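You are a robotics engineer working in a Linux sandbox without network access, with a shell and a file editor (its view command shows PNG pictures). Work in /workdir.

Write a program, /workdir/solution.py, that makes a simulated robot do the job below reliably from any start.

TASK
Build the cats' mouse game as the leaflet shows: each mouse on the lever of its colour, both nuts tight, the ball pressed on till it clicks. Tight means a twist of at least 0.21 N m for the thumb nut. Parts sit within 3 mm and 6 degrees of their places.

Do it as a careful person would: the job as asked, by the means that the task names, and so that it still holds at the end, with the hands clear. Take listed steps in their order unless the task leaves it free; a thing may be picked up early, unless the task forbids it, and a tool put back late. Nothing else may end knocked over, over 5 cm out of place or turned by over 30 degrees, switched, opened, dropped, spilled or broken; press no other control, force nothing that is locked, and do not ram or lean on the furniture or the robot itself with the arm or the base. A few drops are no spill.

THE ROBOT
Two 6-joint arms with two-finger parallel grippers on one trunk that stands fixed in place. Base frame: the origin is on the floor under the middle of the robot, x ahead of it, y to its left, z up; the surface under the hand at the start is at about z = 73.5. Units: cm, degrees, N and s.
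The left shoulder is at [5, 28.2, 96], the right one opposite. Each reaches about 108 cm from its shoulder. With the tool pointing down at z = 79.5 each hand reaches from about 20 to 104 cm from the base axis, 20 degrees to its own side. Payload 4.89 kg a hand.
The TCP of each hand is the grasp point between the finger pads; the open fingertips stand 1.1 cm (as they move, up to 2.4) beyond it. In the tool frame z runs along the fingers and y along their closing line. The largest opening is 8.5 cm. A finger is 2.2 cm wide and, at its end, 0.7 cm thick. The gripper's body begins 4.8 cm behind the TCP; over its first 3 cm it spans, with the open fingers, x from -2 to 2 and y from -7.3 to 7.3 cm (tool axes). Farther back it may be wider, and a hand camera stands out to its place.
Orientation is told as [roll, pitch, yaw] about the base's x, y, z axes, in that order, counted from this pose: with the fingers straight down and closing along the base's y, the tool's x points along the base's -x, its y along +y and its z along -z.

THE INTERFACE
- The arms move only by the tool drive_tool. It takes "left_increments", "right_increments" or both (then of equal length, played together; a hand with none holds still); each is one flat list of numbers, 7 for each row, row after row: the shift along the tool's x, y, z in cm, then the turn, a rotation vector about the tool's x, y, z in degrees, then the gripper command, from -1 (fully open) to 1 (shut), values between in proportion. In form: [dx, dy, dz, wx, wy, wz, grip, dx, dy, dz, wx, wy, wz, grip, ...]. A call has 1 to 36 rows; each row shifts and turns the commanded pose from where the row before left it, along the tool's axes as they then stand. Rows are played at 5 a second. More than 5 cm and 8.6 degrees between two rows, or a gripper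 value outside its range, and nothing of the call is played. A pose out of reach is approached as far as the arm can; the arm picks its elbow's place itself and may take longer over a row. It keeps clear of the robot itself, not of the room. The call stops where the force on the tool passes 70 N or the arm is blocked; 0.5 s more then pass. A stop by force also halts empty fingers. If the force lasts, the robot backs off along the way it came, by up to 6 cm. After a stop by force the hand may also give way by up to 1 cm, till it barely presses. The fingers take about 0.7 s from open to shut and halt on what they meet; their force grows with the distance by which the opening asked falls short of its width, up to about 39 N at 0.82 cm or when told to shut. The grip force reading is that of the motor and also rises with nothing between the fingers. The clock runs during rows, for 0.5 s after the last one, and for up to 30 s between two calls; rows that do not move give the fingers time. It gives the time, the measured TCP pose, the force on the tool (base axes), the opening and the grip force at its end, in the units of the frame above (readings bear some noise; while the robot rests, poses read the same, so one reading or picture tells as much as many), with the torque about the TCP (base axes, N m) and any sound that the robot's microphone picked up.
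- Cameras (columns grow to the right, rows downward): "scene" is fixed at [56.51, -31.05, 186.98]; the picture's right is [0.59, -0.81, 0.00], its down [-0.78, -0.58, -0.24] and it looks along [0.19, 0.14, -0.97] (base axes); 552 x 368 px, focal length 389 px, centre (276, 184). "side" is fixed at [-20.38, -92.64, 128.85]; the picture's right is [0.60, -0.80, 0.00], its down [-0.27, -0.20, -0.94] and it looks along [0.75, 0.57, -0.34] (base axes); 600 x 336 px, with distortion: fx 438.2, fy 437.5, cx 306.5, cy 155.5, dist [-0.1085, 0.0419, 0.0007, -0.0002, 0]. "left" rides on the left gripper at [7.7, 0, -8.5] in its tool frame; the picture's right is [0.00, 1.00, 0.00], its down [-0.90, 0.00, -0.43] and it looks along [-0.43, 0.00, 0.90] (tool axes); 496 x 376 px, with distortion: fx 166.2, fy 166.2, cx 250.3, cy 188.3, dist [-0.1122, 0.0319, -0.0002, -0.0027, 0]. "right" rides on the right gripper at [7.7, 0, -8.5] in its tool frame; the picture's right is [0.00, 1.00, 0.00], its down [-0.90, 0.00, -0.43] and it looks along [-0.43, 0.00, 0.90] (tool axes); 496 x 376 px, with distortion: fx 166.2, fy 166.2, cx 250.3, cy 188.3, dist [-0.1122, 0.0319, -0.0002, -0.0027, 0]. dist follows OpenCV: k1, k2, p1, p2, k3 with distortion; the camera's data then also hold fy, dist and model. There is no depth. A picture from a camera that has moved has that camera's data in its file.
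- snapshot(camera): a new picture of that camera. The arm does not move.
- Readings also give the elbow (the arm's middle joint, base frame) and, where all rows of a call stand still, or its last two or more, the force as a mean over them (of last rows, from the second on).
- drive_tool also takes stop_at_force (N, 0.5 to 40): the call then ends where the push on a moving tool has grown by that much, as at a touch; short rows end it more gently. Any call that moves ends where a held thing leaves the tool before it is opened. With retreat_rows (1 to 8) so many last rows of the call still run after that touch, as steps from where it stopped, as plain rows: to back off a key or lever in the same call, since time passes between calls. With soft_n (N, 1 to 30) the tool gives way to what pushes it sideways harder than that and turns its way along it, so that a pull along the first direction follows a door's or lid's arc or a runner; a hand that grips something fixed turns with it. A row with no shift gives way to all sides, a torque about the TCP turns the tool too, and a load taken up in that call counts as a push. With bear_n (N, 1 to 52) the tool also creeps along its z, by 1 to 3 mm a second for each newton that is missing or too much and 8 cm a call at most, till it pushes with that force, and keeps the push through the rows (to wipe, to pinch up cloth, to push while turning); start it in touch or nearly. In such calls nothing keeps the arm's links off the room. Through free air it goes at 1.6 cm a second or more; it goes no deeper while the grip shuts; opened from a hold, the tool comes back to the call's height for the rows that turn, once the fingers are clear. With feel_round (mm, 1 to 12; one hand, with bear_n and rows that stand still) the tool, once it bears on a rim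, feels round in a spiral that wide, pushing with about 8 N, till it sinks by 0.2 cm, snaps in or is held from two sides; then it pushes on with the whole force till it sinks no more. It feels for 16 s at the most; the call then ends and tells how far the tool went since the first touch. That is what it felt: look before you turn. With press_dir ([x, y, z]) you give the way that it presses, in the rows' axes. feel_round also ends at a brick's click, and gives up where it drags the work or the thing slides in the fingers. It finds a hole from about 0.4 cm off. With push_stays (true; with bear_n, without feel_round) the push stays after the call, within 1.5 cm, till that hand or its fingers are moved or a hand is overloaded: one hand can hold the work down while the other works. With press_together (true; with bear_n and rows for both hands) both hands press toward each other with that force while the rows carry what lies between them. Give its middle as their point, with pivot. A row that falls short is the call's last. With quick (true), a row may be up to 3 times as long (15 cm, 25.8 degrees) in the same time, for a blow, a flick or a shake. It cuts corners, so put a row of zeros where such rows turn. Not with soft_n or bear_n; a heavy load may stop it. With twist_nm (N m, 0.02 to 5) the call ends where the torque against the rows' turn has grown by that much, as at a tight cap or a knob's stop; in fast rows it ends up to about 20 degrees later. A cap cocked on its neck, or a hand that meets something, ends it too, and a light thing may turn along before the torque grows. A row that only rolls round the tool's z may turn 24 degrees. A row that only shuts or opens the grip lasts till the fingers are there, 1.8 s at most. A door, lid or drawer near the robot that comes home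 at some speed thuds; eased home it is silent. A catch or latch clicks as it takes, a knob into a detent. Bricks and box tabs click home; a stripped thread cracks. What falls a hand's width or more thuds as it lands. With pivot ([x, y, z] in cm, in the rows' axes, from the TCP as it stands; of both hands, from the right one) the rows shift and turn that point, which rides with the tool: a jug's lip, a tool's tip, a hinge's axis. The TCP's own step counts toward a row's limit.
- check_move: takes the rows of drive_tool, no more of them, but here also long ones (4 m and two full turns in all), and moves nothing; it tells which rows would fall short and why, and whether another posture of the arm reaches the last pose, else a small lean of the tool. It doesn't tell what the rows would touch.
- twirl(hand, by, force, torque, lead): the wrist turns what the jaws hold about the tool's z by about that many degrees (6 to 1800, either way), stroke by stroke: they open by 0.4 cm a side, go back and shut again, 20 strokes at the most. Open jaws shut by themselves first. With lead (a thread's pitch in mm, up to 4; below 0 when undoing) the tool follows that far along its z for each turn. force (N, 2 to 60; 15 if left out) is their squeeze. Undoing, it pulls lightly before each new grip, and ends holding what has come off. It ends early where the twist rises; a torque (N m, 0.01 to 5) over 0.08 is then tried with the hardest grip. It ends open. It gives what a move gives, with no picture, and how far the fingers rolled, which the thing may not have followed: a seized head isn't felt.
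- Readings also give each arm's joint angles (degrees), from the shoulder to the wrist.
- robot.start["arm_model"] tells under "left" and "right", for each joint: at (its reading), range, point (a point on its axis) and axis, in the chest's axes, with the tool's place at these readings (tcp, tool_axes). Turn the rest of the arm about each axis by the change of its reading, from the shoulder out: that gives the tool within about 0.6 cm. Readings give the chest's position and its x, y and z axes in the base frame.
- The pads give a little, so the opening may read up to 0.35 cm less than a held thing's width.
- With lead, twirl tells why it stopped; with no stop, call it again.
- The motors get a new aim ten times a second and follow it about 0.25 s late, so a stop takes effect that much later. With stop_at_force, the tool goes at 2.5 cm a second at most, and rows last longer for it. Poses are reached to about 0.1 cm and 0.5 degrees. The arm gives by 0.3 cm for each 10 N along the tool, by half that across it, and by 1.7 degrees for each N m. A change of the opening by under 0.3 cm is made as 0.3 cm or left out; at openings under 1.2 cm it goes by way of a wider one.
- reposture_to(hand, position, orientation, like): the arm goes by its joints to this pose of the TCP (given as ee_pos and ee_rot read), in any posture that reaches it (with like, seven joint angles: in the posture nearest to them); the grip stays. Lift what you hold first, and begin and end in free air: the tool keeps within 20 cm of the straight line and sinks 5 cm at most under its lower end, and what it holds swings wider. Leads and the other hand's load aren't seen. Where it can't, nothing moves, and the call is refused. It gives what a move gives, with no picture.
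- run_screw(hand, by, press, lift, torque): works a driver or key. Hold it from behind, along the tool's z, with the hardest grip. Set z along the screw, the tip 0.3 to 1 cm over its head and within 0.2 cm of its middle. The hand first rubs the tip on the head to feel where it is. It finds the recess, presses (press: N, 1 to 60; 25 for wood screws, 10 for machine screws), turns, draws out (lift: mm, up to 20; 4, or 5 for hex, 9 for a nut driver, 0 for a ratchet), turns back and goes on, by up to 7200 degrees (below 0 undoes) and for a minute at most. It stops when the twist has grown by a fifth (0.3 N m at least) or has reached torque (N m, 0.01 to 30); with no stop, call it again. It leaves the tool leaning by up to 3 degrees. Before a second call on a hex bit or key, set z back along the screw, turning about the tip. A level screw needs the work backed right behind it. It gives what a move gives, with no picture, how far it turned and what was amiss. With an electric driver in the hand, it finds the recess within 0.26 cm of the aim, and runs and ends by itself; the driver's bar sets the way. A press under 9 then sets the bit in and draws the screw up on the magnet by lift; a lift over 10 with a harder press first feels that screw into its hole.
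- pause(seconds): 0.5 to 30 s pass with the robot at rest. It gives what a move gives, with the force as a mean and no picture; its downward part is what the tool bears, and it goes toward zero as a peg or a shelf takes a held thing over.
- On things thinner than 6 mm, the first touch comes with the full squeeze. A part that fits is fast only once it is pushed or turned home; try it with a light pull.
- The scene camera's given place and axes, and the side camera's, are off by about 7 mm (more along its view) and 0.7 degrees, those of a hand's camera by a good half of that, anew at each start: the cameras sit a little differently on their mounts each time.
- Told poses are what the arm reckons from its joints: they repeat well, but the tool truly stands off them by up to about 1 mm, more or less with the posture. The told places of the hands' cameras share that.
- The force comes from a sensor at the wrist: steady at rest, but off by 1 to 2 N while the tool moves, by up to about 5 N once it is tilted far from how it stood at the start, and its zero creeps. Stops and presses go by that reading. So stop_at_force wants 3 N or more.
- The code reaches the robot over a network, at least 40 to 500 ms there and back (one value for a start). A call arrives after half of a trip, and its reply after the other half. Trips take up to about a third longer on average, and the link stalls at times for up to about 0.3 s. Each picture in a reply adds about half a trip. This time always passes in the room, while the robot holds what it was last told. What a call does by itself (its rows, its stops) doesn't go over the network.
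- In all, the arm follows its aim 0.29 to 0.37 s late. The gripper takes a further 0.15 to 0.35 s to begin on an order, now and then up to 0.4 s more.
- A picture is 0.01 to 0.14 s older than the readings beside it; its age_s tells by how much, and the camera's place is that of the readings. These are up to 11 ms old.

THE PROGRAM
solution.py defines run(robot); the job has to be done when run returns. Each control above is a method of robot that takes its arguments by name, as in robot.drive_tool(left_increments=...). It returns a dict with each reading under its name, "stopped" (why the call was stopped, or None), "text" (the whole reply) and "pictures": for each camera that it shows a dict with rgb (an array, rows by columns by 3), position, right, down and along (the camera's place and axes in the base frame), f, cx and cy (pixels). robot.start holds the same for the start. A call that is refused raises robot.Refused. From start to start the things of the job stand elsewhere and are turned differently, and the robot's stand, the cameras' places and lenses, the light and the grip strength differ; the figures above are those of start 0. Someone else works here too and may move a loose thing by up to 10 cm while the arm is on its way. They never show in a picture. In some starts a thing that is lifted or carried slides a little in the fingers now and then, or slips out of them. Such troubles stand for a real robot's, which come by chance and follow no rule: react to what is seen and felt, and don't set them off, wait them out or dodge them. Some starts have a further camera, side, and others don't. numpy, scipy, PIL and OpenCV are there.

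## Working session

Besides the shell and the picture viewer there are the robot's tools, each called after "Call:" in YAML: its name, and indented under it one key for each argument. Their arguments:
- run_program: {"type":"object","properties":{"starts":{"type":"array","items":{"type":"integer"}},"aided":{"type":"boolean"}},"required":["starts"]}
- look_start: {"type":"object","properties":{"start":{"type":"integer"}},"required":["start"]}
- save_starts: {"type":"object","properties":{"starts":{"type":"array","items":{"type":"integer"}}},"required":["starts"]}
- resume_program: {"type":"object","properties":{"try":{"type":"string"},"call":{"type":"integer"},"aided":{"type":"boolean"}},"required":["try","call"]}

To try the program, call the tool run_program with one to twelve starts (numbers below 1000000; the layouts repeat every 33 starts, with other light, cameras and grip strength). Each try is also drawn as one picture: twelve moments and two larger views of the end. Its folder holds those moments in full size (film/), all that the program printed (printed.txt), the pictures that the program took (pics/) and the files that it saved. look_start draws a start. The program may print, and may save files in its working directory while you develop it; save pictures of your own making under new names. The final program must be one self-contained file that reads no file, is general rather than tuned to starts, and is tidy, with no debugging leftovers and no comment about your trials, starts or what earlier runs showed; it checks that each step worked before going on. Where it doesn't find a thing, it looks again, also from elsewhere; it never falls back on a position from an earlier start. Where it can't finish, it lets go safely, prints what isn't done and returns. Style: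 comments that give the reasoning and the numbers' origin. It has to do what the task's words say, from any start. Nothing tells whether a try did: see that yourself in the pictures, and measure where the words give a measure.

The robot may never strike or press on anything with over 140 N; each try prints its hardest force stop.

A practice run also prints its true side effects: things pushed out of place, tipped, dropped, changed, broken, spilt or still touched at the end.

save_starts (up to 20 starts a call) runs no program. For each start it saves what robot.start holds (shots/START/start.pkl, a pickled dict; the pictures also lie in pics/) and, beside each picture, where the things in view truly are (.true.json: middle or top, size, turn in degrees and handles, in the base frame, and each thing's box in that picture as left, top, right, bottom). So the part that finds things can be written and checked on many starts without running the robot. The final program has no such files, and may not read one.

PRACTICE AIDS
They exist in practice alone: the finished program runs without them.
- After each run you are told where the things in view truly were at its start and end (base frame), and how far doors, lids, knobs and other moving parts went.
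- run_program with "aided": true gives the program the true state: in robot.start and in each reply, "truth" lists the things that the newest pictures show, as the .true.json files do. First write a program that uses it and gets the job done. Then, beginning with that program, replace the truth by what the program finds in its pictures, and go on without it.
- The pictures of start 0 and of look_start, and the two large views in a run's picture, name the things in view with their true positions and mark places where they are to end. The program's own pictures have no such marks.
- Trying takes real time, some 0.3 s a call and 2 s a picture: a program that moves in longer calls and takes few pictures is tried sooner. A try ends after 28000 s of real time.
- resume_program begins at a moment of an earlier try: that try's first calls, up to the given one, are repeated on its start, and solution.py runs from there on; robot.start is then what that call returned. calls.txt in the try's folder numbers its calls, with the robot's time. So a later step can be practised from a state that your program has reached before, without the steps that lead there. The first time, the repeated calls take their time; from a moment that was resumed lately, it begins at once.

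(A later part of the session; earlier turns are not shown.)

```bash
cd /workdir && cat src/10_geometry.py src/20_parts.py
```

```text
from collections import namedtuple
from contextlib import suppress
from functools import lru_cache, partial
from itertools import product

import cv2
import numpy as np
from scipy.ndimage import gaussian_filter1d
from scipy.spatial import ConvexHull
from scipy.spatial.transform import Rotation

# ----------------------------------------------------------------------------------------------
# Geometry. Lengths are cm, angles degrees, poses 4 x 4 matrices in the robot's base frame.
# ----------------------------------------------------------------------------------------------

X, Y, Z = np.eye(3)


def unit(v):
    v = np.asarray(v, float)
    return v / (np.linalg.norm(v, axis=-1, keepdims=True) + 1e-12)


def turn(axis, degrees):
    return Rotation.from_rotvec(unit(axis) * np.radians(degrees)).as_matrix()


def pose(at=(0, 0, 0), rot=None):
    T = np.eye(4)
    T[:3, 3] = at
    if rot is not None:
        T[:3, :3] = rot
    return T


def inv(T):
    return pose(-T[:3, :3].T @ T[:3, 3], T[:3, :3].T)


def apply(T, points):
    return np.asarray(points, float) @ T[:3, :3].T + T[:3, 3]


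def shifted(T, by):
    return pose(T[:3, 3] + by, T[:3, :3])


def rotvec(R):
    return Rotation.from_matrix(R).as_rotvec(degrees=True)


def turned(T, vector, about):
    """T after a turn (rotation vector in base axes) about a point."""
    R = Rotation.from_rotvec(vector, degrees=True).as_matrix()
    return pose(about + R @ (T[:3, 3] - about), R @ T[:3, :3])


def apart(A, B):
    """Distance and angle between two poses."""
    return np.linalg.norm(A[:3, 3] - B[:3, 3]), np.linalg.norm(rotvec(A[:3, :3].T @ B[:3, :3]))


def between(A, B, share):
    rot = Rotation.from_rotvec(rotvec(A[:3, :3].T @ B[:3, :3]) * share, degrees=True)
    return pose(A[:3, 3] + share * (B[:3, 3] - A[:3, 3]), A[:3, :3] @ rot.as_matrix())


def angle(a, b):
    return np.degrees(np.arccos(np.clip(unit(a) @ unit(b), -1, 1)))


def heading(T):
    return np.degrees(np.arctan2(T[1, 0], T[0, 0]))


def wrap(degrees, period=360):
    return (degrees + period / 2) % period - period / 2


def swing(a, b):
    """The shortest turn that takes direction a to b."""
    axis = np.cross(a, b)
    return turn(axis if np.linalg.norm(axis) > 1e-9 else np.cross(a, (0.6, 0.8, 0.1)), angle(a, b))


def ring(count):
    a = (np.arange(count) + 0.5) * 2 * np.pi / count
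    return np.c_[np.cos(a), np.sin(a), np.zeros(count)]


def spaced(low, high, step):
    count = max(1, int(round((high - low) / step + 1e-3)))
    return low + (np.arange(count) + 0.5) * (high - low) / count


class Shape:
    """A rigid body made of convex solids, with the points that a picture of it is matched by.

    edges: rows of point, tangent, normals of the two faces that meet there, weight, own colour?
    skin:  rows of point, normal, weight, own colour?; on round faces, where outlines may fall
    """

    STEP = 0.25

    def __init__(self):
        self.edges, self.skin = np.zeros((0, 14)), np.zeros((0, 8))
        self.solids, self.corners, self.holes, self.cloud = [], [], [], np.zeros((0, 3))

    def _edge(self, points, tangents, first, second, weight, own):
        n = len(points)
        columns = [np.broadcast_to(c, (n, 3)) for c in (points, tangents, first, second)]
        self.edges = np.r_[self.edges, np.c_[(*columns, np.full(n, weight), np.full(n, own))]]

    def solid(self, corners):
        """A convex solid that hides and obstructs, given by its corners."""
        corners = np.asarray(corners, float)
        planes = np.unique(np.round(ConvexHull(corners).equations, 5) + 0.0, axis=0)
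        middle = (corners.max(0) + corners.min(0)) / 2
        self.corners.append(corners)
        self.solids.append((planes, middle, np.linalg.norm(corners - middle, axis=1).max()))
        return self

    def box(self, x, y, z, weight=1.0, own=True, foot=1.0):
        """foot weighs the lower edges, which may lie in a contact shadow or be no edges at all."""
        span, axes = np.array([x, y, z], float), np.eye(3)
        for k in range(3):
            a, b = (k + 1) % 3, (k + 2) % 3
            along = spaced(*span[k], self.STEP)[:, None] * axes[k]
            for i in (0, 1):
                for j in (0, 1):
                    low = (a == 2 and i == 0) or (b == 2 and j == 0)
                    self._edge(along + span[a, i] * axes[a] + span[b, j] * axes[b], axes[k],
                               (2 * i - 1) * axes[a], (2 * j - 1) * axes[b],
                               weight * (foot if low else 1), own)
        ticks = [np.linspace(*s, int(np.ceil((s[1] - s[0]) / 0.6)) + 1) for s in span]
        grid = np.stack(np.meshgrid(*ticks), -1).reshape(-1, 3)
        self.cloud = np.r_[self.cloud, grid[np.isclose(grid[..., None], span).any((1, 2))]]
        return self.solid([(i, j, k) for i in x for j in y for k in z])

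    def lathe(self, profile, place=np.eye(4), weight=1.0, own=True, foot=1.0):
        """A convex body of revolution about the z of place; profile: (radius, z) from below."""
        profile = np.array(profile, float)
        R, around = place[:3, :3], ring(64)
        outline = np.r_[[[0, profile[0, 1]]], profile, [[0, profile[-1, 1]]]]
        normals = unit(np.diff(outline, axis=0)[:, ::-1] * (1, -1))
        for k, (r, z) in enumerate(profile):
            if r > 0.15 and normals[k] @ normals[k + 1] < 0.8:
                out = ring(int(round(2 * np.pi * r / self.STEP)))
                faces = [(n[0] * out + n[1] * Z) @ R.T for n in normals[k:k + 2]]
                self._edge(apply(place, r * out + z * Z), np.cross(Z, out) @ R.T, *faces,
                           weight * (foot if k == 0 else 1), own)
        for a, b, n in zip(profile, profile[1:], normals[1:]):
            length = np.linalg.norm(b - a)
            for s in spaced(0, 1, self.STEP / length):
                r, z = a + s * (b - a)
                rows = np.c_[apply(place, r * around + z * Z), (n[0] * around + n[1] * Z) @ R.T,
                             np.full(64, weight), np.full(64, own)]
                self.skin = np.r_[self.skin, rows]
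        for a, b in zip(outline, outline[1:]):
            for s in np.linspace(0, 1, int(np.linalg.norm(b - a) / 0.6) + 2)[1:]:
                r, z = a + s * (b - a)
                self.cloud = np.r_[self.cloud, apply(place, r * ring(int(r * 9) + 5) + z * Z)]
        return self.solid(apply(place, np.vstack([r * ring(12) + z * Z for r, z in profile])))

    def join(self, other, T):
        """Adds another shape at pose T."""
        R, edges, skin = T[:3, :3], other.edges, other.skin
        self.edges = np.r_[self.edges, np.c_[apply(T, edges[:, :3]), *(
            edges[:, k:k + 3] @ R.T for k in (3, 6, 9)), edges[:, 12:]]]
        self.skin = np.r_[self.skin, np.c_[apply(T, skin[:, :3]), skin[:, 3:6] @ R.T, skin[:, 6:]]]
        for corners in other.corners:
            self.solid(apply(T, corners))
        return self

    def hole(self, at, radius, side=1, weight=1.0):
        """The rim of an upright hole in a face that looks up (side 1) or down (-1)."""
        out = ring(int(round(2 * np.pi * radius / self.STEP * 1.5)))
        self._edge(at + radius * out, np.cross(Z, out), side * Z, side * Z, weight, False)
        self.holes.append((np.array(at, float), radius, side))
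        return self
# ----------------------------------------------------------------------------------------------
# The hand and the parts, as measured in close-up pictures. Edges are bevelled, so the sizes that
# match the pictures are some 0.04 cm under the round figures.
# ----------------------------------------------------------------------------------------------


def finger_reach(opening):
    """How far the fingertips stand beyond the TCP: they swing on links, out as they close.
    Measured by touching the table at these openings."""
    return np.interp(opening, (0, 0.9, 2.1, 3.4, 5.1, 6.85, 7.7, 8.5),
                     (2.36, 2.38, 2.35, 2.26, 2.02, 1.64, 1.38, 1.06))


def gripper(opening):
    return _gripper(round(float(opening), 1))


@lru_cache(maxsize=None)
def _gripper(opening):
    """The hand in the tool frame. Its first two solids are the fingers."""
    half, tip = opening / 2, finger_reach(opening)
    hand = Shape()
    # Felt out at an edge: 0.6 behind its end a finger is 1.25 thick.
    finger = [(half, tip), (half + 0.72, tip), (half + 1.27, tip - 0.5), (half + 1.3, tip - 3.8),
              (half, tip - 3.8)]
    links = [(half + 0.2, tip - 3.8), (half + 1.3, tip - 3.5), (half + 3.0, tip - 4.2),
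             (7.0, np.interp(opening, (0, 8.5), (-6.2, -8.8))), (4, -9), (0.6, -9), (0.6, -5.5)]
    for section, width in (finger, 1.1), (links, 1.95):
        for s in (-1, 1):
            hand.solid([(x, s * y, z) for x in (-width, width) for y, z in section])
    hand.solid([(x, y, z) for x in (-2, 2) for y in (-3.3, 3.3) for z in (-4.8, -9)])  # palm
    return hand


# What lies behind the camera's view: the gripper's body, its plug box, the camera on its stalk.
HAND_BACK = Shape().solid(np.vstack([3.9 * ring(10) + z * Z for z in (-8.7, -20)]))
HAND_BACK.solid([(x, y, z) for x in (-5.7, -3) for y in (-1.3, 1.3) for z in (-8, -12)])
HAND_BACK.solid([(x, y, z) for y in (-1.6, 1.6) for x, z in [
    (6.6, -8.6), (9.3, -7.9), (10.3, -10.7), (7.6, -11.6), (3.5, -12.3), (3.5, -11)]])

# Places on the base: x points away from the paws, y from the post to the red lever, and the
# origin is under the middle of the plate.
PLATE = 1.4  # its thickness
MIDDLE = 4.5  # y of the middle of the four lanes
LANES = {"red": 12.0, "yellow": 7.0, "green": 2.0, "blue": -3.0}  # the leaflet's order
AXLE_X, STUD_X, WALL_X = -3.0, 4.5, 8.6
ENDS = (MIDDLE + 11.3, MIDDLE - 11.3)  # y of the keeper's pegs and of the studs
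POST = (-2.0, -14.0)


def base_shape():
    base = Shape().box((-9.95, 9.95), (-18, 18), (0, PLATE - 0.2), foot=0.3)  # well rounded
    bearings = [(-1.37, 1.37), (3.63, 6.37), (-6.37, -3.63), (8.64, 12.47), (-12.47, -8.64)]
    for span in np.add(bearings, MIDDLE):
        for cheek in (-1.2, -0.43), (0.43, 1.2):
            base.box(np.add(cheek, AXLE_X), span, (PLATE, 4.53), foot=0)
    for y, out in zip(ENDS, (1, -1)):
        base.lathe([(0.36, 4.5), (0.36, 6.05)], pose((AXLE_X, y, 0)), foot=0)
        base.lathe([(0.36, PLATE), (0.36, 9.12)], pose((STUD_X, y, 0)), foot=0)
        for x in (-1.8, 1.8):
            base.lathe([(0.22, PLATE), (0.22, 2.1)], pose((STUD_X + x, y, 0)), foot=0)
        base.box((7.72, 9.46), sorted((y + 1.3 * out, y + 1.8 * out)), (PLATE, 2.1), foot=0)
    base.box((5.4, 6.6), (MIDDLE - 9.5, MIDDLE + 9.5), (PLATE, 2.73), foot=0)  # the levers' rest
    base.box((7.15, 7.72), (MIDDLE - 9.5, MIDDLE + 9.5), (PLATE, 2.1), foot=0)
    base.box((9.46, 10.0), (MIDDLE - 13.1, MIDDLE + 13.1), (PLATE, 2.1), foot=0)
    base.lathe([(0.8, PLATE), (0.8, 17.3)], pose((*POST, 0)), foot=0)
    return base.lathe([(0.41, 17.3), (0.41, 18.65)], pose((*POST, 0)), foot=0)


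def lever_shape():
    """The paw is at -x, the mouse's peg at +x."""
    lever = Shape().box((-8.05, 8.22), (-1, 1), (0, 1.03), foot=0.3)
    lever.lathe([(1.57, 1.03), (1.57, 1.53)], pose((-6.68, 0, 0)))
    lever.lathe([(0.36, 1.03), (0.36, 2.55)], pose((6.2, 0, 0)), own=False, foot=0)
    return lever.lathe([(0.27, -2.05), (0.27, 2.05)], pose((-1.3, 0, 0.65), turn(X, 90)), own=False)


def slab(x, y, z, holes=()):
    """A box with its origin in the middle and through holes given as (x, y, radius)."""
    shape = Shape().box((-x / 2, x / 2), (-y / 2, y / 2), (-z / 2, z / 2), foot=0.3)
    for hx, hy, radius in holes:
        for side in (1, -1):
            shape.hole((hx, hy, side * z / 2), radius, side)
    return shape


def drum_shape():
    drum = Shape().lathe([(2.55, -1.965), (2.55, 1.965)], foot=0.3)
    return drum.hole((0, 0, 1.965), 0.84).hole((0, 0, -1.965), 0.84, -1)


def nut_shape():
    """The origin is the middle of the disc, which stands on a hub."""
    nut = Shape().lathe([(1.35, -0.48), (1.35, 0.48)]).lathe([(0.76, -1.0), (0.76, -0.48)], foot=0.5)
    return nut.hole((0, 0, 0.48), 0.37).hole((0, 0, -1.0), 0.37, -1)


# Points on a mouse's ears and eyes. It looks along -x, at the paw of its lever.
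EARS = np.array([(0.5, side * y, z) for side in (1, -1)
                 for y, z in ((1.05, 3.65), (1.1, 3.4), (1.3, 3.5), (1.3, 3.2))])
EYES = np.array([(-0.88, side * 0.41, 3.59) for side in (1, -1)])


def mouse_shape():
    return Shape().lathe([(1.33, 0), (1.35, 1.2), (1.35, 2.2), (1.2, 2.8), (0.98, 3.4), (0.75, 3.9),
                          (0.45, 4.3), (0.2, 4.5)], foot=0.3).hole((0, 0, 0), 0.45, -1)


def ball_shape(weight=1.0):
    """The origin is the ball's centre; the collar points to -z. weight is that of the sphere."""
    a = np.radians(np.linspace(-42, 90, 13))
    ball = Shape().lathe(1.99 * np.c_[np.cos(a), np.sin(a)], weight=weight, foot=0)
    return ball.lathe([(1.32, -2.84), (1.32, -1.4)], own=False).hole((0, 0, -2.84), 0.45, -1)


class Kind:
    """What all parts of one sort share.

    same:  the turns that leave it looking and fitting as before
    rests: the ways it can lie on a flat top, the way it is built in first: its turn, and the
           height at which its outline is sharpest from above
    falls: the same for the ways in which it lies only after a fall
    grips: point and direction of each line along which the fingers may close, and the width there
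    depths: how far past that line the fingertips may go
    soft:  whether the grip squashes it
    """

    def __init__(self, shape, same, rests, grips, depths, falls=(), round_=False, soft=False):
        self.shape, self.grips, self.depths = shape, grips, depths
        self.round, self.soft = round_, soft
        self.middle = (shape.cloud.min(0) + shape.cloud.max(0)) / 2
        self.size = np.linalg.norm(shape.cloud, axis=1).max()
        self.same = np.array([pose(rot=R) for R in same])
        self.rests, self.falls = ([(pose((0, 0, -(shape.cloud @ R[2]).min()), R), level)
                                   for R, level in ways] for ways in (rests, falls))

    def yaws(self, rest, step):
        """The turns on the floor, a step apart, that differ for a part that rests so."""
        twins = (rest @ self.same @ inv(rest))[:, 2, 2] > 0.999
        return np.arange(0, 360 / twins.sum() - 1, step)


LEVEL = np.eye(3)
HALF_TURNS = [LEVEL, turn(X, 180), turn(Y, 180), turn(Z, 180)]
SPINS = [turn(Z, a) for a in range(0, 360, 15)]
FLIPS_AND_SPINS = SPINS + [R @ turn(X, 180) for R in SPINS]

THIN = (-0.2, 0, 0.15, 0.3, 0.4)  # a flat part leaves the fingertips little room over the table

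KINDS = {
    "base": Kind(base_shape(), [LEVEL], [(LEVEL, PLATE)],
                 [((AXLE_X, MIDDLE - 5, 3.6), *way) for way in ((Y, 2.75), (X, 2.4))], (0.5, 1.0)),
    # On its back, a lever lies on its peg and its paw.
    "lever": Kind(lever_shape(), [LEVEL], [(LEVEL, 1.1)],
                  [((x, 0, 0.52), Y, 2.0) for x in (2.2, 4.0, -3.7, 6.8)], THIN,
                  [(turn(Y, -4) @ turn(X, 180), 2.0)]),
    "keeper": Kind(slab(2.36, 24.94, 1.16, [(0, y, 0.45) for y in (-11.3, 11.3)]), HALF_TURNS,
                   [(LEVEL, 1.2)], [((0, y, 0), *way) for y in (0, 5, -5, 9, -9)
                                    for way in ((X, 2.4), (Z, 1.2))], THIN, [(turn(Y, 90), 2.4)]),
    "mouse": Kind(mouse_shape(), [LEVEL], [(LEVEL, 2.2), (turn(Y, 92), 1.5)],
                  [*(((0, 0, 1.5), R[1], 2.7) for R in SPINS[:12]), ((0, 0, 2.25), Z, 4.5)],
                  (0.3, 0.6, 1.0), round_=True),
    "block": Kind(slab(5.54, 2.38, 5.44, [(0, 0, 0.43), (-1.8, 0, 0.33), (1.8, 0, 0.33)]),
                  HALF_TURNS, [(LEVEL, 5.5), (turn(X, 90), 2.4), (turn(Y, 90), 5.6)],
                  [((0, 0, 0), X, 5.6), ((0, 0, 0), Y, 2.4)], (-0.6, -0.3, 0, 0.3)),
    "wall": Kind(slab(1.55, 24.8, 5.47), HALF_TURNS, [(LEVEL, 5.5), (turn(Y, 90), 1.6)],
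                 [*(((0, y, 1.5), X, 1.6) for y in (0, 3, -3, 6, -6, 10, -10)),
                  *(((0, y, 0), Z, 5.5) for y in (0, 5, -5, 9, -9))], (0, 0.5, 1.0)),
    "lid": Kind(slab(5.58, 25.58, 1.16, [(0, y, 1.81) for y in (-7.5, -2.5, 2.5, 7.5)]
                     + [(0, y, 0.42) for y in (-11.3, 11.3)]), HALF_TURNS,
                [(LEVEL, 1.2)], [((0, y, 0), X, 5.6) for y in (0, 5, -5, 10, -10)], THIN),
    "nut": Kind(nut_shape(), SPINS, [(LEVEL, 1.4), (turn(Y, 90), 1.5)],
                [((0, 0, 0), Y, 2.8)], (0.2, 0.45, 0.7), [(turn(X, 180), 1.0)], round_=True),
    "drum": Kind(drum_shape(), FLIPS_AND_SPINS, [(LEVEL, 4.0), (turn(Y, 90), 3.0)],
                 [((0, 0, 0), Y, 5.2)], (0.4, 0.8, 1.2), round_=True),
    # Lying, the ball leans on its collar's rim: 2.84 cos 75 + 1.32 sin 75 is its radius.
    "ball": Kind(ball_shape(), SPINS, [(LEVEL, 3.0), (turn(Y, 75), 2.2)], [((0, 0, 0), Y, 4.0)],
                 (0.5, 0.8, 1.1, 1.4), round_=True, soft=True),
}

# Colours as ln(red / green), ln(green / blue) and ln(brightness), less those of the wood around.
COLOURS = {
    "red": (0.55, -0.14, -0.3), "yellow": (0.03, 0.39, 0.1), "green": (-0.55, 0.18, -0.28),
    "blue": (-0.38, -0.58, -0.25), "teal": (-0.68, -0.23, -0.3), "beige": (-0.01, 0.09, 0.06),
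    "white": (-0.12, -0.16, 0.45), "brown": (0.12, 0.0, -0.56), "cheese": (-0.01, 0.37, 0.19),
    "brass": (0.12, 0.46, -0.55), "pink": (0.25, -0.3, 0.1), "beech": (0.04, 0.04, 0.07),
    "ear": (0.12, -0.28, 0.2),
}
```

```bash
cd /workdir && cat src/30_vision.py src/40_find.py
```

```text
# ----------------------------------------------------------------------------------------------
# Vision: shapes are laid on the edges in the hand cameras' pictures.
# ----------------------------------------------------------------------------------------------

# The camera in the tool frame, as the task gives it.
MOUNT = pose((7.7, 0, -8.5), turn(Y, -25.48) @ turn(Z, 90))


class Camera:
    """A hand's camera. places are its told places in the tool frame. It truly sits about 4 mm and
    0.4 degrees off the told mount; error holds that."""

    def __init__(self):
        self.error, self.places, self.woods = np.zeros(6), [], []

    @property
    def offset(self):
        return pose(self.error[:3], Rotation.from_rotvec(self.error[3:], True).as_matrix())


class View:
    """One picture of a hand camera, with the tool's pose and opening at that time."""

    def __init__(self, picture, camera, opening):
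        self.camera, self.opening = camera, opening
        axes = np.array([picture["right"], picture["down"], picture["along"]], float).T
        told = pose(picture["position"], Rotation.from_matrix(axes).as_matrix())
        # The camera's told pose is less noisy than the tool's, so the tool's is taken from it.
        self.mount = pose(np.median(camera.places, axis=0), MOUNT[:3, :3])
        self.tool = told @ inv(self.mount)
        self.error = np.zeros(6)  # the arm's own error at this pose
        self.focal = np.array([picture["f"], picture.get("fy", picture["f"])])
        self.centre = np.array([picture["cx"], picture["cy"]])
        self.dist = np.array(picture.get("dist", np.zeros(5)), float)
        self.rgb = np.asarray(picture["rgb"])
        self.size = np.array(self.rgb.shape[1::-1])
        # Brightness and two colour differences. Colour counts for more: shadows have none.
        mix = np.array([[0.33, 0.33, 0.33], [1.1, -1.1, 0], [0.4, 0.4, -0.8]], np.float32)
        self.tones = cv2.transform(self.rgb.astype(np.float32), mix)
        self.clear = np.ones(self.rgb.shape[:2], np.float32)  # where the hand is not in the way
        for corners in gripper(opening).corners:
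            hull = cv2.convexHull(self.pixels(apply(inv(self.mount), corners)).astype(np.int32))
            cv2.fillConvexPoly(self.clear, hull, 0)
        self.clear = cv2.erode(self.clear, np.ones((9, 9)), borderValue=0)
        # Most of the work area is bare wood: it tells the exposure and the camera's colour cast.
        logs = cv2.transform(np.log(self.rgb.astype(np.float32) + 8),
                             np.array([[1, -1, 0], [0, 1, -1], [1 / 3] * 3], np.float32))
        spots = self.project(np.mgrid[66:101, -55:56, 74:75].reshape(3, -1).T)
        spots = spots[sample(self.clear, spots) > 0.5]
        if len(spots) > 100 or not camera.woods:
            camera.woods.append(np.median(sample(logs, spots), axis=0))
        wood = camera.woods[-1]
        self.colours = logs - np.r_[np.median(camera.woods, axis=0)[:2], wood[2]].astype(np.float32)

    @property
    def true_tool(self):
        return shifted(turned(self.tool, self.error[3:], self.tool[:3, 3]), self.error[:3])

    @property
    def eye(self):
        return self.true_tool @ self.mount @ self.camera.offset

    def pixels(self, local):
        """Pixels of points given in the camera's frame."""
        k1, k2, p1, p2, k3 = self.dist
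        flat = np.clip(local[..., :2] / np.maximum(local[..., 2:], 0.5), -3, 3)
        x, y = flat[..., 0], flat[..., 1]
        r2 = x * x + y * y
        gain = 1 + r2 * (k1 + r2 * (k2 + r2 * k3))
        bent = np.stack([x * gain + 2 * p1 * x * y + p2 * (r2 + 2 * x * x),
                         y * gain + p1 * (r2 + 2 * y * y) + 2 * p2 * x * y], -1)
        return bent * self.focal + self.centre

    def project(self, points):
        return self.pixels(apply(inv(self.eye), points))

    def rays(self, pixels):
        K = np.array([[self.focal[0], 0, self.centre[0]], [0, self.focal[1], self.centre[1]],
                      [0, 0, 1]])
        flat = cv2.undistortPointsIter(np.reshape(pixels, (-1, 1, 2)).astype(float), K, self.dist,
                                       None, None, (3, 30, 1e-6)).reshape(-1, 2)
        return unit(np.c_[flat, np.ones(len(flat))]) @ self.eye[:3, :3].T

    def inside(self, pixels, margin=4):
        return np.all((pixels > margin) & (pixels < self.size - 1 - margin), axis=-1)


def sample(image, pixels):
    flat = np.asarray(pixels, np.float32).reshape(-1, 2)
    rows = np.pad(flat, ((0, -len(flat) % 256), (0, 0))).reshape(-1, 256, 2)
    if not len(rows):
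        return np.zeros(pixels.shape[:-1] + image.shape[2:], np.float32)
    values = cv2.remap(image, rows, None, cv2.INTER_LINEAR, borderMode=cv2.BORDER_REPLICATE)
    return values.reshape(-1, *image.shape[2:])[:len(flat)].reshape(
        pixels.shape[:-1] + image.shape[2:])


def hidden(points, eye, shape, T, grow):
    """Which points the shape at pose T, grown by so much, hides from the eye."""
    points, eye = apply(inv(T), points), apply(inv(T), eye)
    sight = eye - points
    length = np.maximum(np.sum(sight * sight, 1), 1e-9)
    result = np.zeros(len(points), bool)
    for planes, middle, radius in shape.solids:
        nearest = np.clip(np.sum((middle - points) * sight, 1) / length, 0, 1)
        miss = points + nearest[:, None] * sight - middle
        k = np.flatnonzero((np.sum(miss * miss, 1) < (radius + max(grow, 0)) ** 2) & ~result)
        if len(k):
            height = points[k] @ planes[:, :3].T + planes[:, 3] - grow
            rate = sight[k] @ planes[:, :3].T + 1e-12
            cut = -height / rate
            enter = np.maximum(np.where(rate < 0, cut, 0).max(1), 0)
            result[k] = enter < np.minimum(np.where(rate > 0, cut, 1).min(1), 1)
    return result


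class Body:
    """A shape at a pose: in the base frame, or in the tool frame while `held`.

    slack is how far off the pose may be: along x, y, z (cm), then about them (degrees).
    """

    def __init__(self, shape, T, slack=(1, 1, 1, 10, 10, 10), held=False, part=None):
        self.shape, self.T, self.slack, self.held = shape, T, np.array(slack, float), held
        self.part = part  # the part that this is a trial of
        self.support, self.seen, self.doubt = 0.0, 0, self.slack

    def pose_in(self, view):
        return view.true_tool @ self.T if self.held else self.T


def outline(body, view, others):
    """The body's edge points that the view can see: rows of point and tangent (in the body's
    frame), weight, and 1 or -1 where the body's colour ends on the tangent's one or other side."""
    T = body.pose_in(view)
    eye = view.eye[:3, 3]
    own_eye = apply(inv(T), eye)
    edges, skin = body.shape.edges, body.shape.skin
    sight = unit(own_eye - edges[:, :3])
    first, second = np.sum(edges[:, 6:9] * sight, 1), np.sum(edges[:, 9:12] * sight, 1)
    outward = np.sign(np.sum(np.cross(edges[:, 3:6], sight) * (edges[:, 6:9] + edges[:, 9:12]), 1))
    rim = np.minimum(first, second) < 0
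    rows = np.c_[edges[:, :6], edges[:, 12], outward * rim * edges[:, 13]]
    # A face seen almost edge on merges with its neighbour, so its inner edge is left out.
    rows = rows[(np.maximum(first, second) > 0.02) & (rim | (np.minimum(first, second) > 0.12))
                & (edges[:, 12] > 0) & (np.abs(np.sum(edges[:, 3:6] * sight, 1)) < 0.96)]
    sight = unit(own_eye - skin[:, :3])
    grazing = (np.abs(np.sum(skin[:, 3:6] * sight, 1)) < 0.05) & (skin[:, 6] > 0)
    skin, sight = skin[grazing], sight[grazing]
    rows = np.r_[rows, np.c_[skin[:, :3], unit(np.cross(sight, skin[:, 3:6])), skin[:, 6:8]]]
    points = apply(T, rows[:, :3])
    local = apply(inv(view.eye), points)
    keep = view.inside(view.pixels(local)) & (local[:, 2] > 2)
    rows, points = rows[keep], points[keep]
    covers = [(body.shape, T, -0.04), (gripper(view.opening), view.true_tool, 0.1)]
    covers += [(o.shape, o.pose_in(view), 0.05) for o in others if o is not body]
    for cover in covers:
        keep = ~hidden(points, eye, *cover)
        rows, points = rows[keep], points[keep]
    return rows


class Trace:
    """The edges that one view shows along the normals of one body's outline."""

    def __init__(self, body, view, rows, reach):
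        self.body, self.view, self.rows = body, view, rows
        T = body.pose_in(view)
        points, tangents = apply(T, rows[:, :3]), rows[:, 3:6] @ T[:3, :3].T
        self.pixels = view.project(points)
        along = (view.project(points + 0.01 * tangents) - self.pixels) * 100
        # Points closer together than two pixels tell the same thing twice.
        self.weight = rows[:, 6] * np.minimum(np.linalg.norm(along, axis=1) * Shape.STEP / 2, 1)
        along = unit(along)
        self.normal = np.c_[-along[:, 1], along[:, 0]]
        offsets = np.arange(-reach - 1, reach + 1.01, 0.5)
        line = self.pixels[:, None] + offsets[:, None] * self.normal[:, None]
        profile = sum(sample(view.tones, line + s * along[:, None]) for s in (-1.2, 0, 1.2)) / 3
        slope = np.linalg.norm(profile[:, 3:] - profile[:, :-3], axis=2) / 1.5
        left, mid, right = slope[:, :-2], slope[:, 1:-1], slope[:, 2:]
        peaks = np.where((mid > left) & (mid >= right), mid, 0)
        best = np.argsort(-peaks, axis=1)[:, :4]
        left, mid, right, peak = (np.take_along_axis(a, best, 1) for a in (left, mid, right, peaks))
        fine = 0.5 * (left - right) / np.minimum(left - 2 * mid + right, -1e-6)
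        self.offsets = offsets[best] + 1.25 + 0.5 * np.clip(fine, -1, 1)
        # Grain alone gives slopes of 1 to 2 levels a pixel. Of two edges the stronger is likelier.
        self.strength = peak ** 4 / (peak ** 4 + 2.5 ** 4) * np.sqrt(peak / (peak[:, :1] + 1e-6))

    def residuals(self, blur):
        """How far each point is from its edge (px), its weight, and the derivative by the point."""
        points = apply(self.body.pose_in(self.view), self.rows[:, :3])
        moved = self.view.project(points[:, None] + np.r_[np.zeros((1, 3)), np.eye(3) * 1e-3])
        across = np.sum((moved - self.pixels[:, None]) * self.normal[:, None], 2)
        gaps = self.offsets - across[:, :1]
        likely = self.strength * np.exp(-0.5 * (gaps / blur) ** 2)
        total = likely.sum(1) + 1e-12
        self.match = likely.max(1)
        return (np.sum(likely * gaps, 1) / total, self.weight * total / (total + 0.15), points,
                (across[:, 1:] - across[:, :1]) * 1e3)


# How far a told pose may be off from picture to picture, and a camera from its told mount.
ARM_SLACK = np.array([0.03, 0.03, 0.03, 0.06, 0.06, 0.06])
MOUNT_SLACK = np.array([0.35, 0.35, 0.7, 0.4, 0.4, 0.4])


def fit(bodies, views, others=(), blurs=(3, 1.5, 0.8), cameras=()):
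    """Lays the bodies on the views' edges by robust least squares, from coarse to fine.

    `others` only hide things. The views' errors are fitted along, and those of `cameras`.
    Leaves in each body the share of its outline that met an edge and the doubt that remains.
    """
    unknowns = [*bodies, *views, *cameras]
    column = {id(u): np.arange(6) + 6 * k for k, u in enumerate(unknowns)}
    slack = np.concatenate([b.slack for b in bodies] + [ARM_SLACK] * len(views)
                           + [MOUNT_SLACK] * len(cameras))
    gone = np.concatenate([np.zeros(6 * len(bodies))] + [u.error for u in (*views, *cameras)])
    scene = [*bodies, *(o for o in others if not any(o is b for b in bodies))]

    def motion(points, slope, about, axes=np.eye(3)):
        return np.c_[slope @ axes, np.radians(np.cross(points - about, slope)) @ axes]

    for blur in blurs:
        traces = [Trace(b, v, outline(b, v, scene), np.ceil(2 * blur + 1))
                  for b in bodies for v in views]
        traces = [t for t in traces if len(t.rows) > 3]
        for _ in range(4):
            normal, pull = np.diag(slack ** -2.0), -gone / slack ** 2
            for trace in traces:
                body, view = trace.body, trace.view
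                gap, weight, points, slope = trace.residuals(blur)
                frame = view.true_tool[:3, :3] if body.held else np.eye(3)
                blocks = {id(body): motion(points, slope, body.pose_in(view)[:3, 3], frame)}
                if not body.held:
                    blocks[id(view)] = -motion(points, slope, view.true_tool[:3, 3])
                if id(view.camera) in column:
                    blocks[id(view.camera)] = -motion(points, slope, view.eye[:3, 3],
                                                      view.eye[:3, :3])
                k = np.concatenate([column[key] for key in blocks])
                J = np.hstack(list(blocks.values()))
                weighted = J.T * weight / max(blur, 0.8) ** 2
                normal[np.ix_(k, k)] += weighted @ J
                pull[k] += weighted @ gap
            step = np.linalg.solve(normal, pull)
            gone += step
            for body in bodies:
                s = step[column[id(body)]]
                body.T = shifted(turned(body.T, s[3:], body.T[:3, 3]), s[:3])
            for thing in (*views, *cameras):
                thing.error = gone[column[id(thing)]]
    doubt = np.sqrt(np.diag(np.linalg.inv(normal)))
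    for body in bodies:
        own = [t for t in traces if t.body is body]
        body.seen = sum(t.weight.sum() for t in own)
        body.support = sum(t.weight @ t.match for t in own) / max(body.seen, 1e-6)
        body.doubt = doubt[column[id(body)]]
    return traces
# ----------------------------------------------------------------------------------------------
# Finding things: a look from straight above proposes places, and the fit in space decides.
# ----------------------------------------------------------------------------------------------

CELL = 0.25  # of the pictures from above


def likeness(colours, name):
    """1 for the named colour, falling to 0. Strong colours fade and deepen with the light."""
    wanted = np.array(COLOURS[name], np.float32)
    strength = np.linalg.norm(wanted[:2])
    off, way = colours - wanted, wanted[:2] / strength
    along = (off[..., 0] * way[0] + off[..., 1] * way[1]) / (0.04 + 0.35 * strength)
    across = (off[..., 0] * way[1] - off[..., 1] * way[0]) / (0.05 + 0.17 * strength)
    return np.exp(-0.5 * (along ** 2 + across ** 2 + (off[..., 2] / (0.25 + 0.5 * strength)) ** 2))


def grain(image, faint):
    """The edges of an image as vectors of twice their angle, so that either sign counts alike;
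    of length 1 where they are much steeper than `faint`."""
    image = image.reshape(*image.shape[:2], -1)
    a, b = np.gradient(image, axis=(0, 1))
    aa, bb, ab = np.sum(a * a, 2), np.sum(b * b, 2), np.sum(a * b, 2)
    return np.dstack([aa - bb, 2 * ab]) / (aa + bb + faint ** 2)[..., None]


class Overhead:
    """Several views blended into one from above. Only what lies at the given height is sharp."""

    def __init__(self, views, low, high):
        self.views, self.low, self.layers = views, np.array(low, float), {}
        self.grid = np.moveaxis(np.mgrid[low[0]:high[0]:CELL, low[1]:high[1]:CELL, 0:1], 0, -1)[:, :, 0]

    def layer(self, height):
        height = round(height * 2.5) / 2.5
        if height not in self.layers:
            points = (self.grid + height * Z).astype(np.float32)
            total, weights = np.zeros(points.shape, np.float32), np.full(points.shape[:2], 1e-6)
            for view in self.views:
                eye = view.eye[:3, 3]
                near = slice(*np.searchsorted(points[0, :, 1], (eye[1] - 40, eye[1] + 40)))
                pixels = view.project(points[:, near])
                sight = np.linalg.norm(points[:, near] - eye, axis=2)
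                weight = sample(view.clear, pixels) * view.inside(pixels) * (30 / sight) ** 6
                total[:, near] += weight[..., None] * sample(view.colours, pixels)
                weights[:, near] += weight
            colours = (total / weights[..., None]).astype(np.float32)
            edges = grain(cv2.GaussianBlur(colours, (0, 0), 0.7) * np.float32((1.5, 1.5, 1)), 0.025)
            self.layers[height] = colours, cv2.GaussianBlur(edges, (0, 0), 0.8)
        return self.layers[height]


def stencil(shape, T):
    """A shape seen from above, around its origin: its area, the border outside that, its edges."""
    half = int(np.abs(apply(T, shape.cloud)[:, :2]).max() / CELL) + 7
    area = np.zeros((2 * half + 1,) * 2, np.uint8)

    def fill(points, value):
        corners = np.round((apply(T, points)[:, 1::-1] / CELL + half) * 16).astype(np.int32)
        cv2.fillConvexPoly(area, cv2.convexHull(corners), value, cv2.LINE_AA, 4)

    for corners in shape.corners:
        fill(corners, 255)
    for at, radius, side in shape.holes:
        if side * T[2, 2] > 0.9:
            fill(at + radius * ring(16), 0)
    area = cv2.GaussianBlur(area.astype(np.float32) / 255, (0, 0), 0.7)
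    inner = area ** 3
    border = cv2.dilate(area, np.ones((7, 7))) * (1 - area) ** 3
    edges = grain(area, 0.2)
    return inner / inner.sum(), border / border.sum(), edges / np.linalg.norm(edges, axis=2).sum()


def correlate(image, kernel):
    return cv2.filter2D(image, -1, kernel.astype(np.float32), borderType=cv2.BORDER_CONSTANT)


def proposals(part, overhead, floors):
    """Poses at which the view from above looks like such a part, the likeliest first."""
    kind, found = part.kind, []
    for rest, level in part.rests:
        turns = kind.yaws(rest, 5 if kind.size > 5 else 15)
        best = np.zeros(overhead.grid.shape[:2] + (3,), np.float32)
        tints = [likeness(overhead.layer(floor + level)[0], part.colour) for floor in floors]
        for yaw in [0] if kind.round and abs(rest[2, 2]) > 0.99 else turns:
            inner, border, edges = stencil(kind.shape, pose(rot=turn(Z, yaw)) @ rest)
            for floor, tint in zip(floors, tints):
                seen = overhead.layer(floor + level)[1]
                sharp = sum(correlate(seen[..., k], edges[..., k]) for k in (0, 1))
                score = np.maximum(sharp + 0.1, 0) * np.maximum(
                    correlate(tint, inner - 0.5 * border), 0)
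                better = score > best[..., 0]
                best[better, 0], best[better, 1], best[better, 2] = score[better], yaw, floor
        score = best[..., 0]
        for i, j in np.argwhere((score == cv2.dilate(score, np.ones((9, 9)))) & (score > 0.01)):
            _, yaw, floor = best[i, j]
            # The outlines of a lever and of the base hardly tell one end from the other.
            for flip in (0, 180) if kind.size > 5 and len(kind.same) == 1 else (0,):
                found.append((score[i, j],
                              pose(overhead.grid[i, j] + floor * Z, turn(Z, yaw + flip)) @ rest))
    return sorted(found, key=lambda entry: -entry[0])


def colour_share(body, colour, views, others):
    """How much of the body's visible bulk has the colour."""
    points = body.shape.cloud[::len(body.shape.cloud) // 150 + 1]
    points = points + 0.25 * unit(points.mean(0) - points)
    shares = []
    for view in views:
        spots, eye = apply(body.pose_in(view), points), view.eye[:3, 3]
        for other in others:
            spots = spots[~hidden(spots, eye, other.shape, other.pose_in(view), 0)]
        pixels = view.project(spots)
        shares += [*likeness(sample(view.colours, pixels[sample(view.clear, pixels) > 0.5]), colour)]
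    return np.mean(shares) if shares else 0.0


def best_views(views, point, count):
    """The nearest views that show the point."""
    showing = [v for v in views if sample(v.clear, v.project(point)) > 0.5]
    return sorted(showing, key=lambda v: np.linalg.norm(v.eye[:3, 3] - point))[:count]


def facing(mouse, views):
    """The pose of a fitted mouse, spun about its own axis so that its eyes and ears fit too."""
    spins = np.array([pose(rot=turn(Z, a)) for a in range(-180, 180)])
    score = np.zeros(len(spins))
    for view in views:
        T, eye = mouse.pose_in(view), view.eye[:3, 3]
        scale = view.focal[0] / np.linalg.norm(T[:3, 3] - eye)  # pixels to the cm
        off = view.colours[..., :2] - COLOURS["ear"][:2]
        pink, dark = np.exp(-np.sum(off * off, 2) / 0.125), 0.5 - view.colours[..., 2] / 5
        # Each counts by how it stands out from a patch some times its size, against what a sure
        # find gives: where one is due in plain sight but is missing, that speaks against the spin.
        for marks, image, patch, sure in (EARS, pink, 1.6, 0.4), (EYES, dark, 0.8, 0.05):
            image = np.clip(255 * image, 0, 255).astype(np.uint8)
            around = cv2.medianBlur(image, int(patch * scale) // 2 * 2 + 1)
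            points = np.vstack([apply(T @ S, marks) for S in spins])
            found = sample((image.astype(np.float32) - around) / 255 / sure, view.project(points))
            seen = ~(hidden(points, eye, mouse.shape, T, -0.05)
                     | hidden(points, eye, gripper(view.opening), view.true_tool, 0.1))
            score += np.reshape(seen * (np.clip(found, 0, 2) - 0.2), (len(spins), -1)).mean(1)
    mouse.score = gaussian_filter1d(score, 2, mode="wrap")  # DBG
    return mouse.T @ spins[np.argmax(gaussian_filter1d(score, 2, mode="wrap"))]


def pointing(ball, views, others):
    """The pose of a fitted ball, turned so that its collar fits too. The sphere fits at any turn,
    so here only the collar's edges count; with too few of them, the pose stays."""
    collar, best = ball_shape(weight=0), (4.0, ball.T)
    for R in (LEVEL, *(S @ KINDS["ball"].rests[1][0][:3, :3] for S in SPINS)):
        body = Body(collar, pose(ball.T[:3, 3], R), (0.1, 0.1, 0.1, 4, 4, 5))
        fit([body], views, others, (2, 1))
        best = max(best, ((body.support - 0.45) * body.seen, body.T), key=lambda entry: entry[0])
    return best[1]
```

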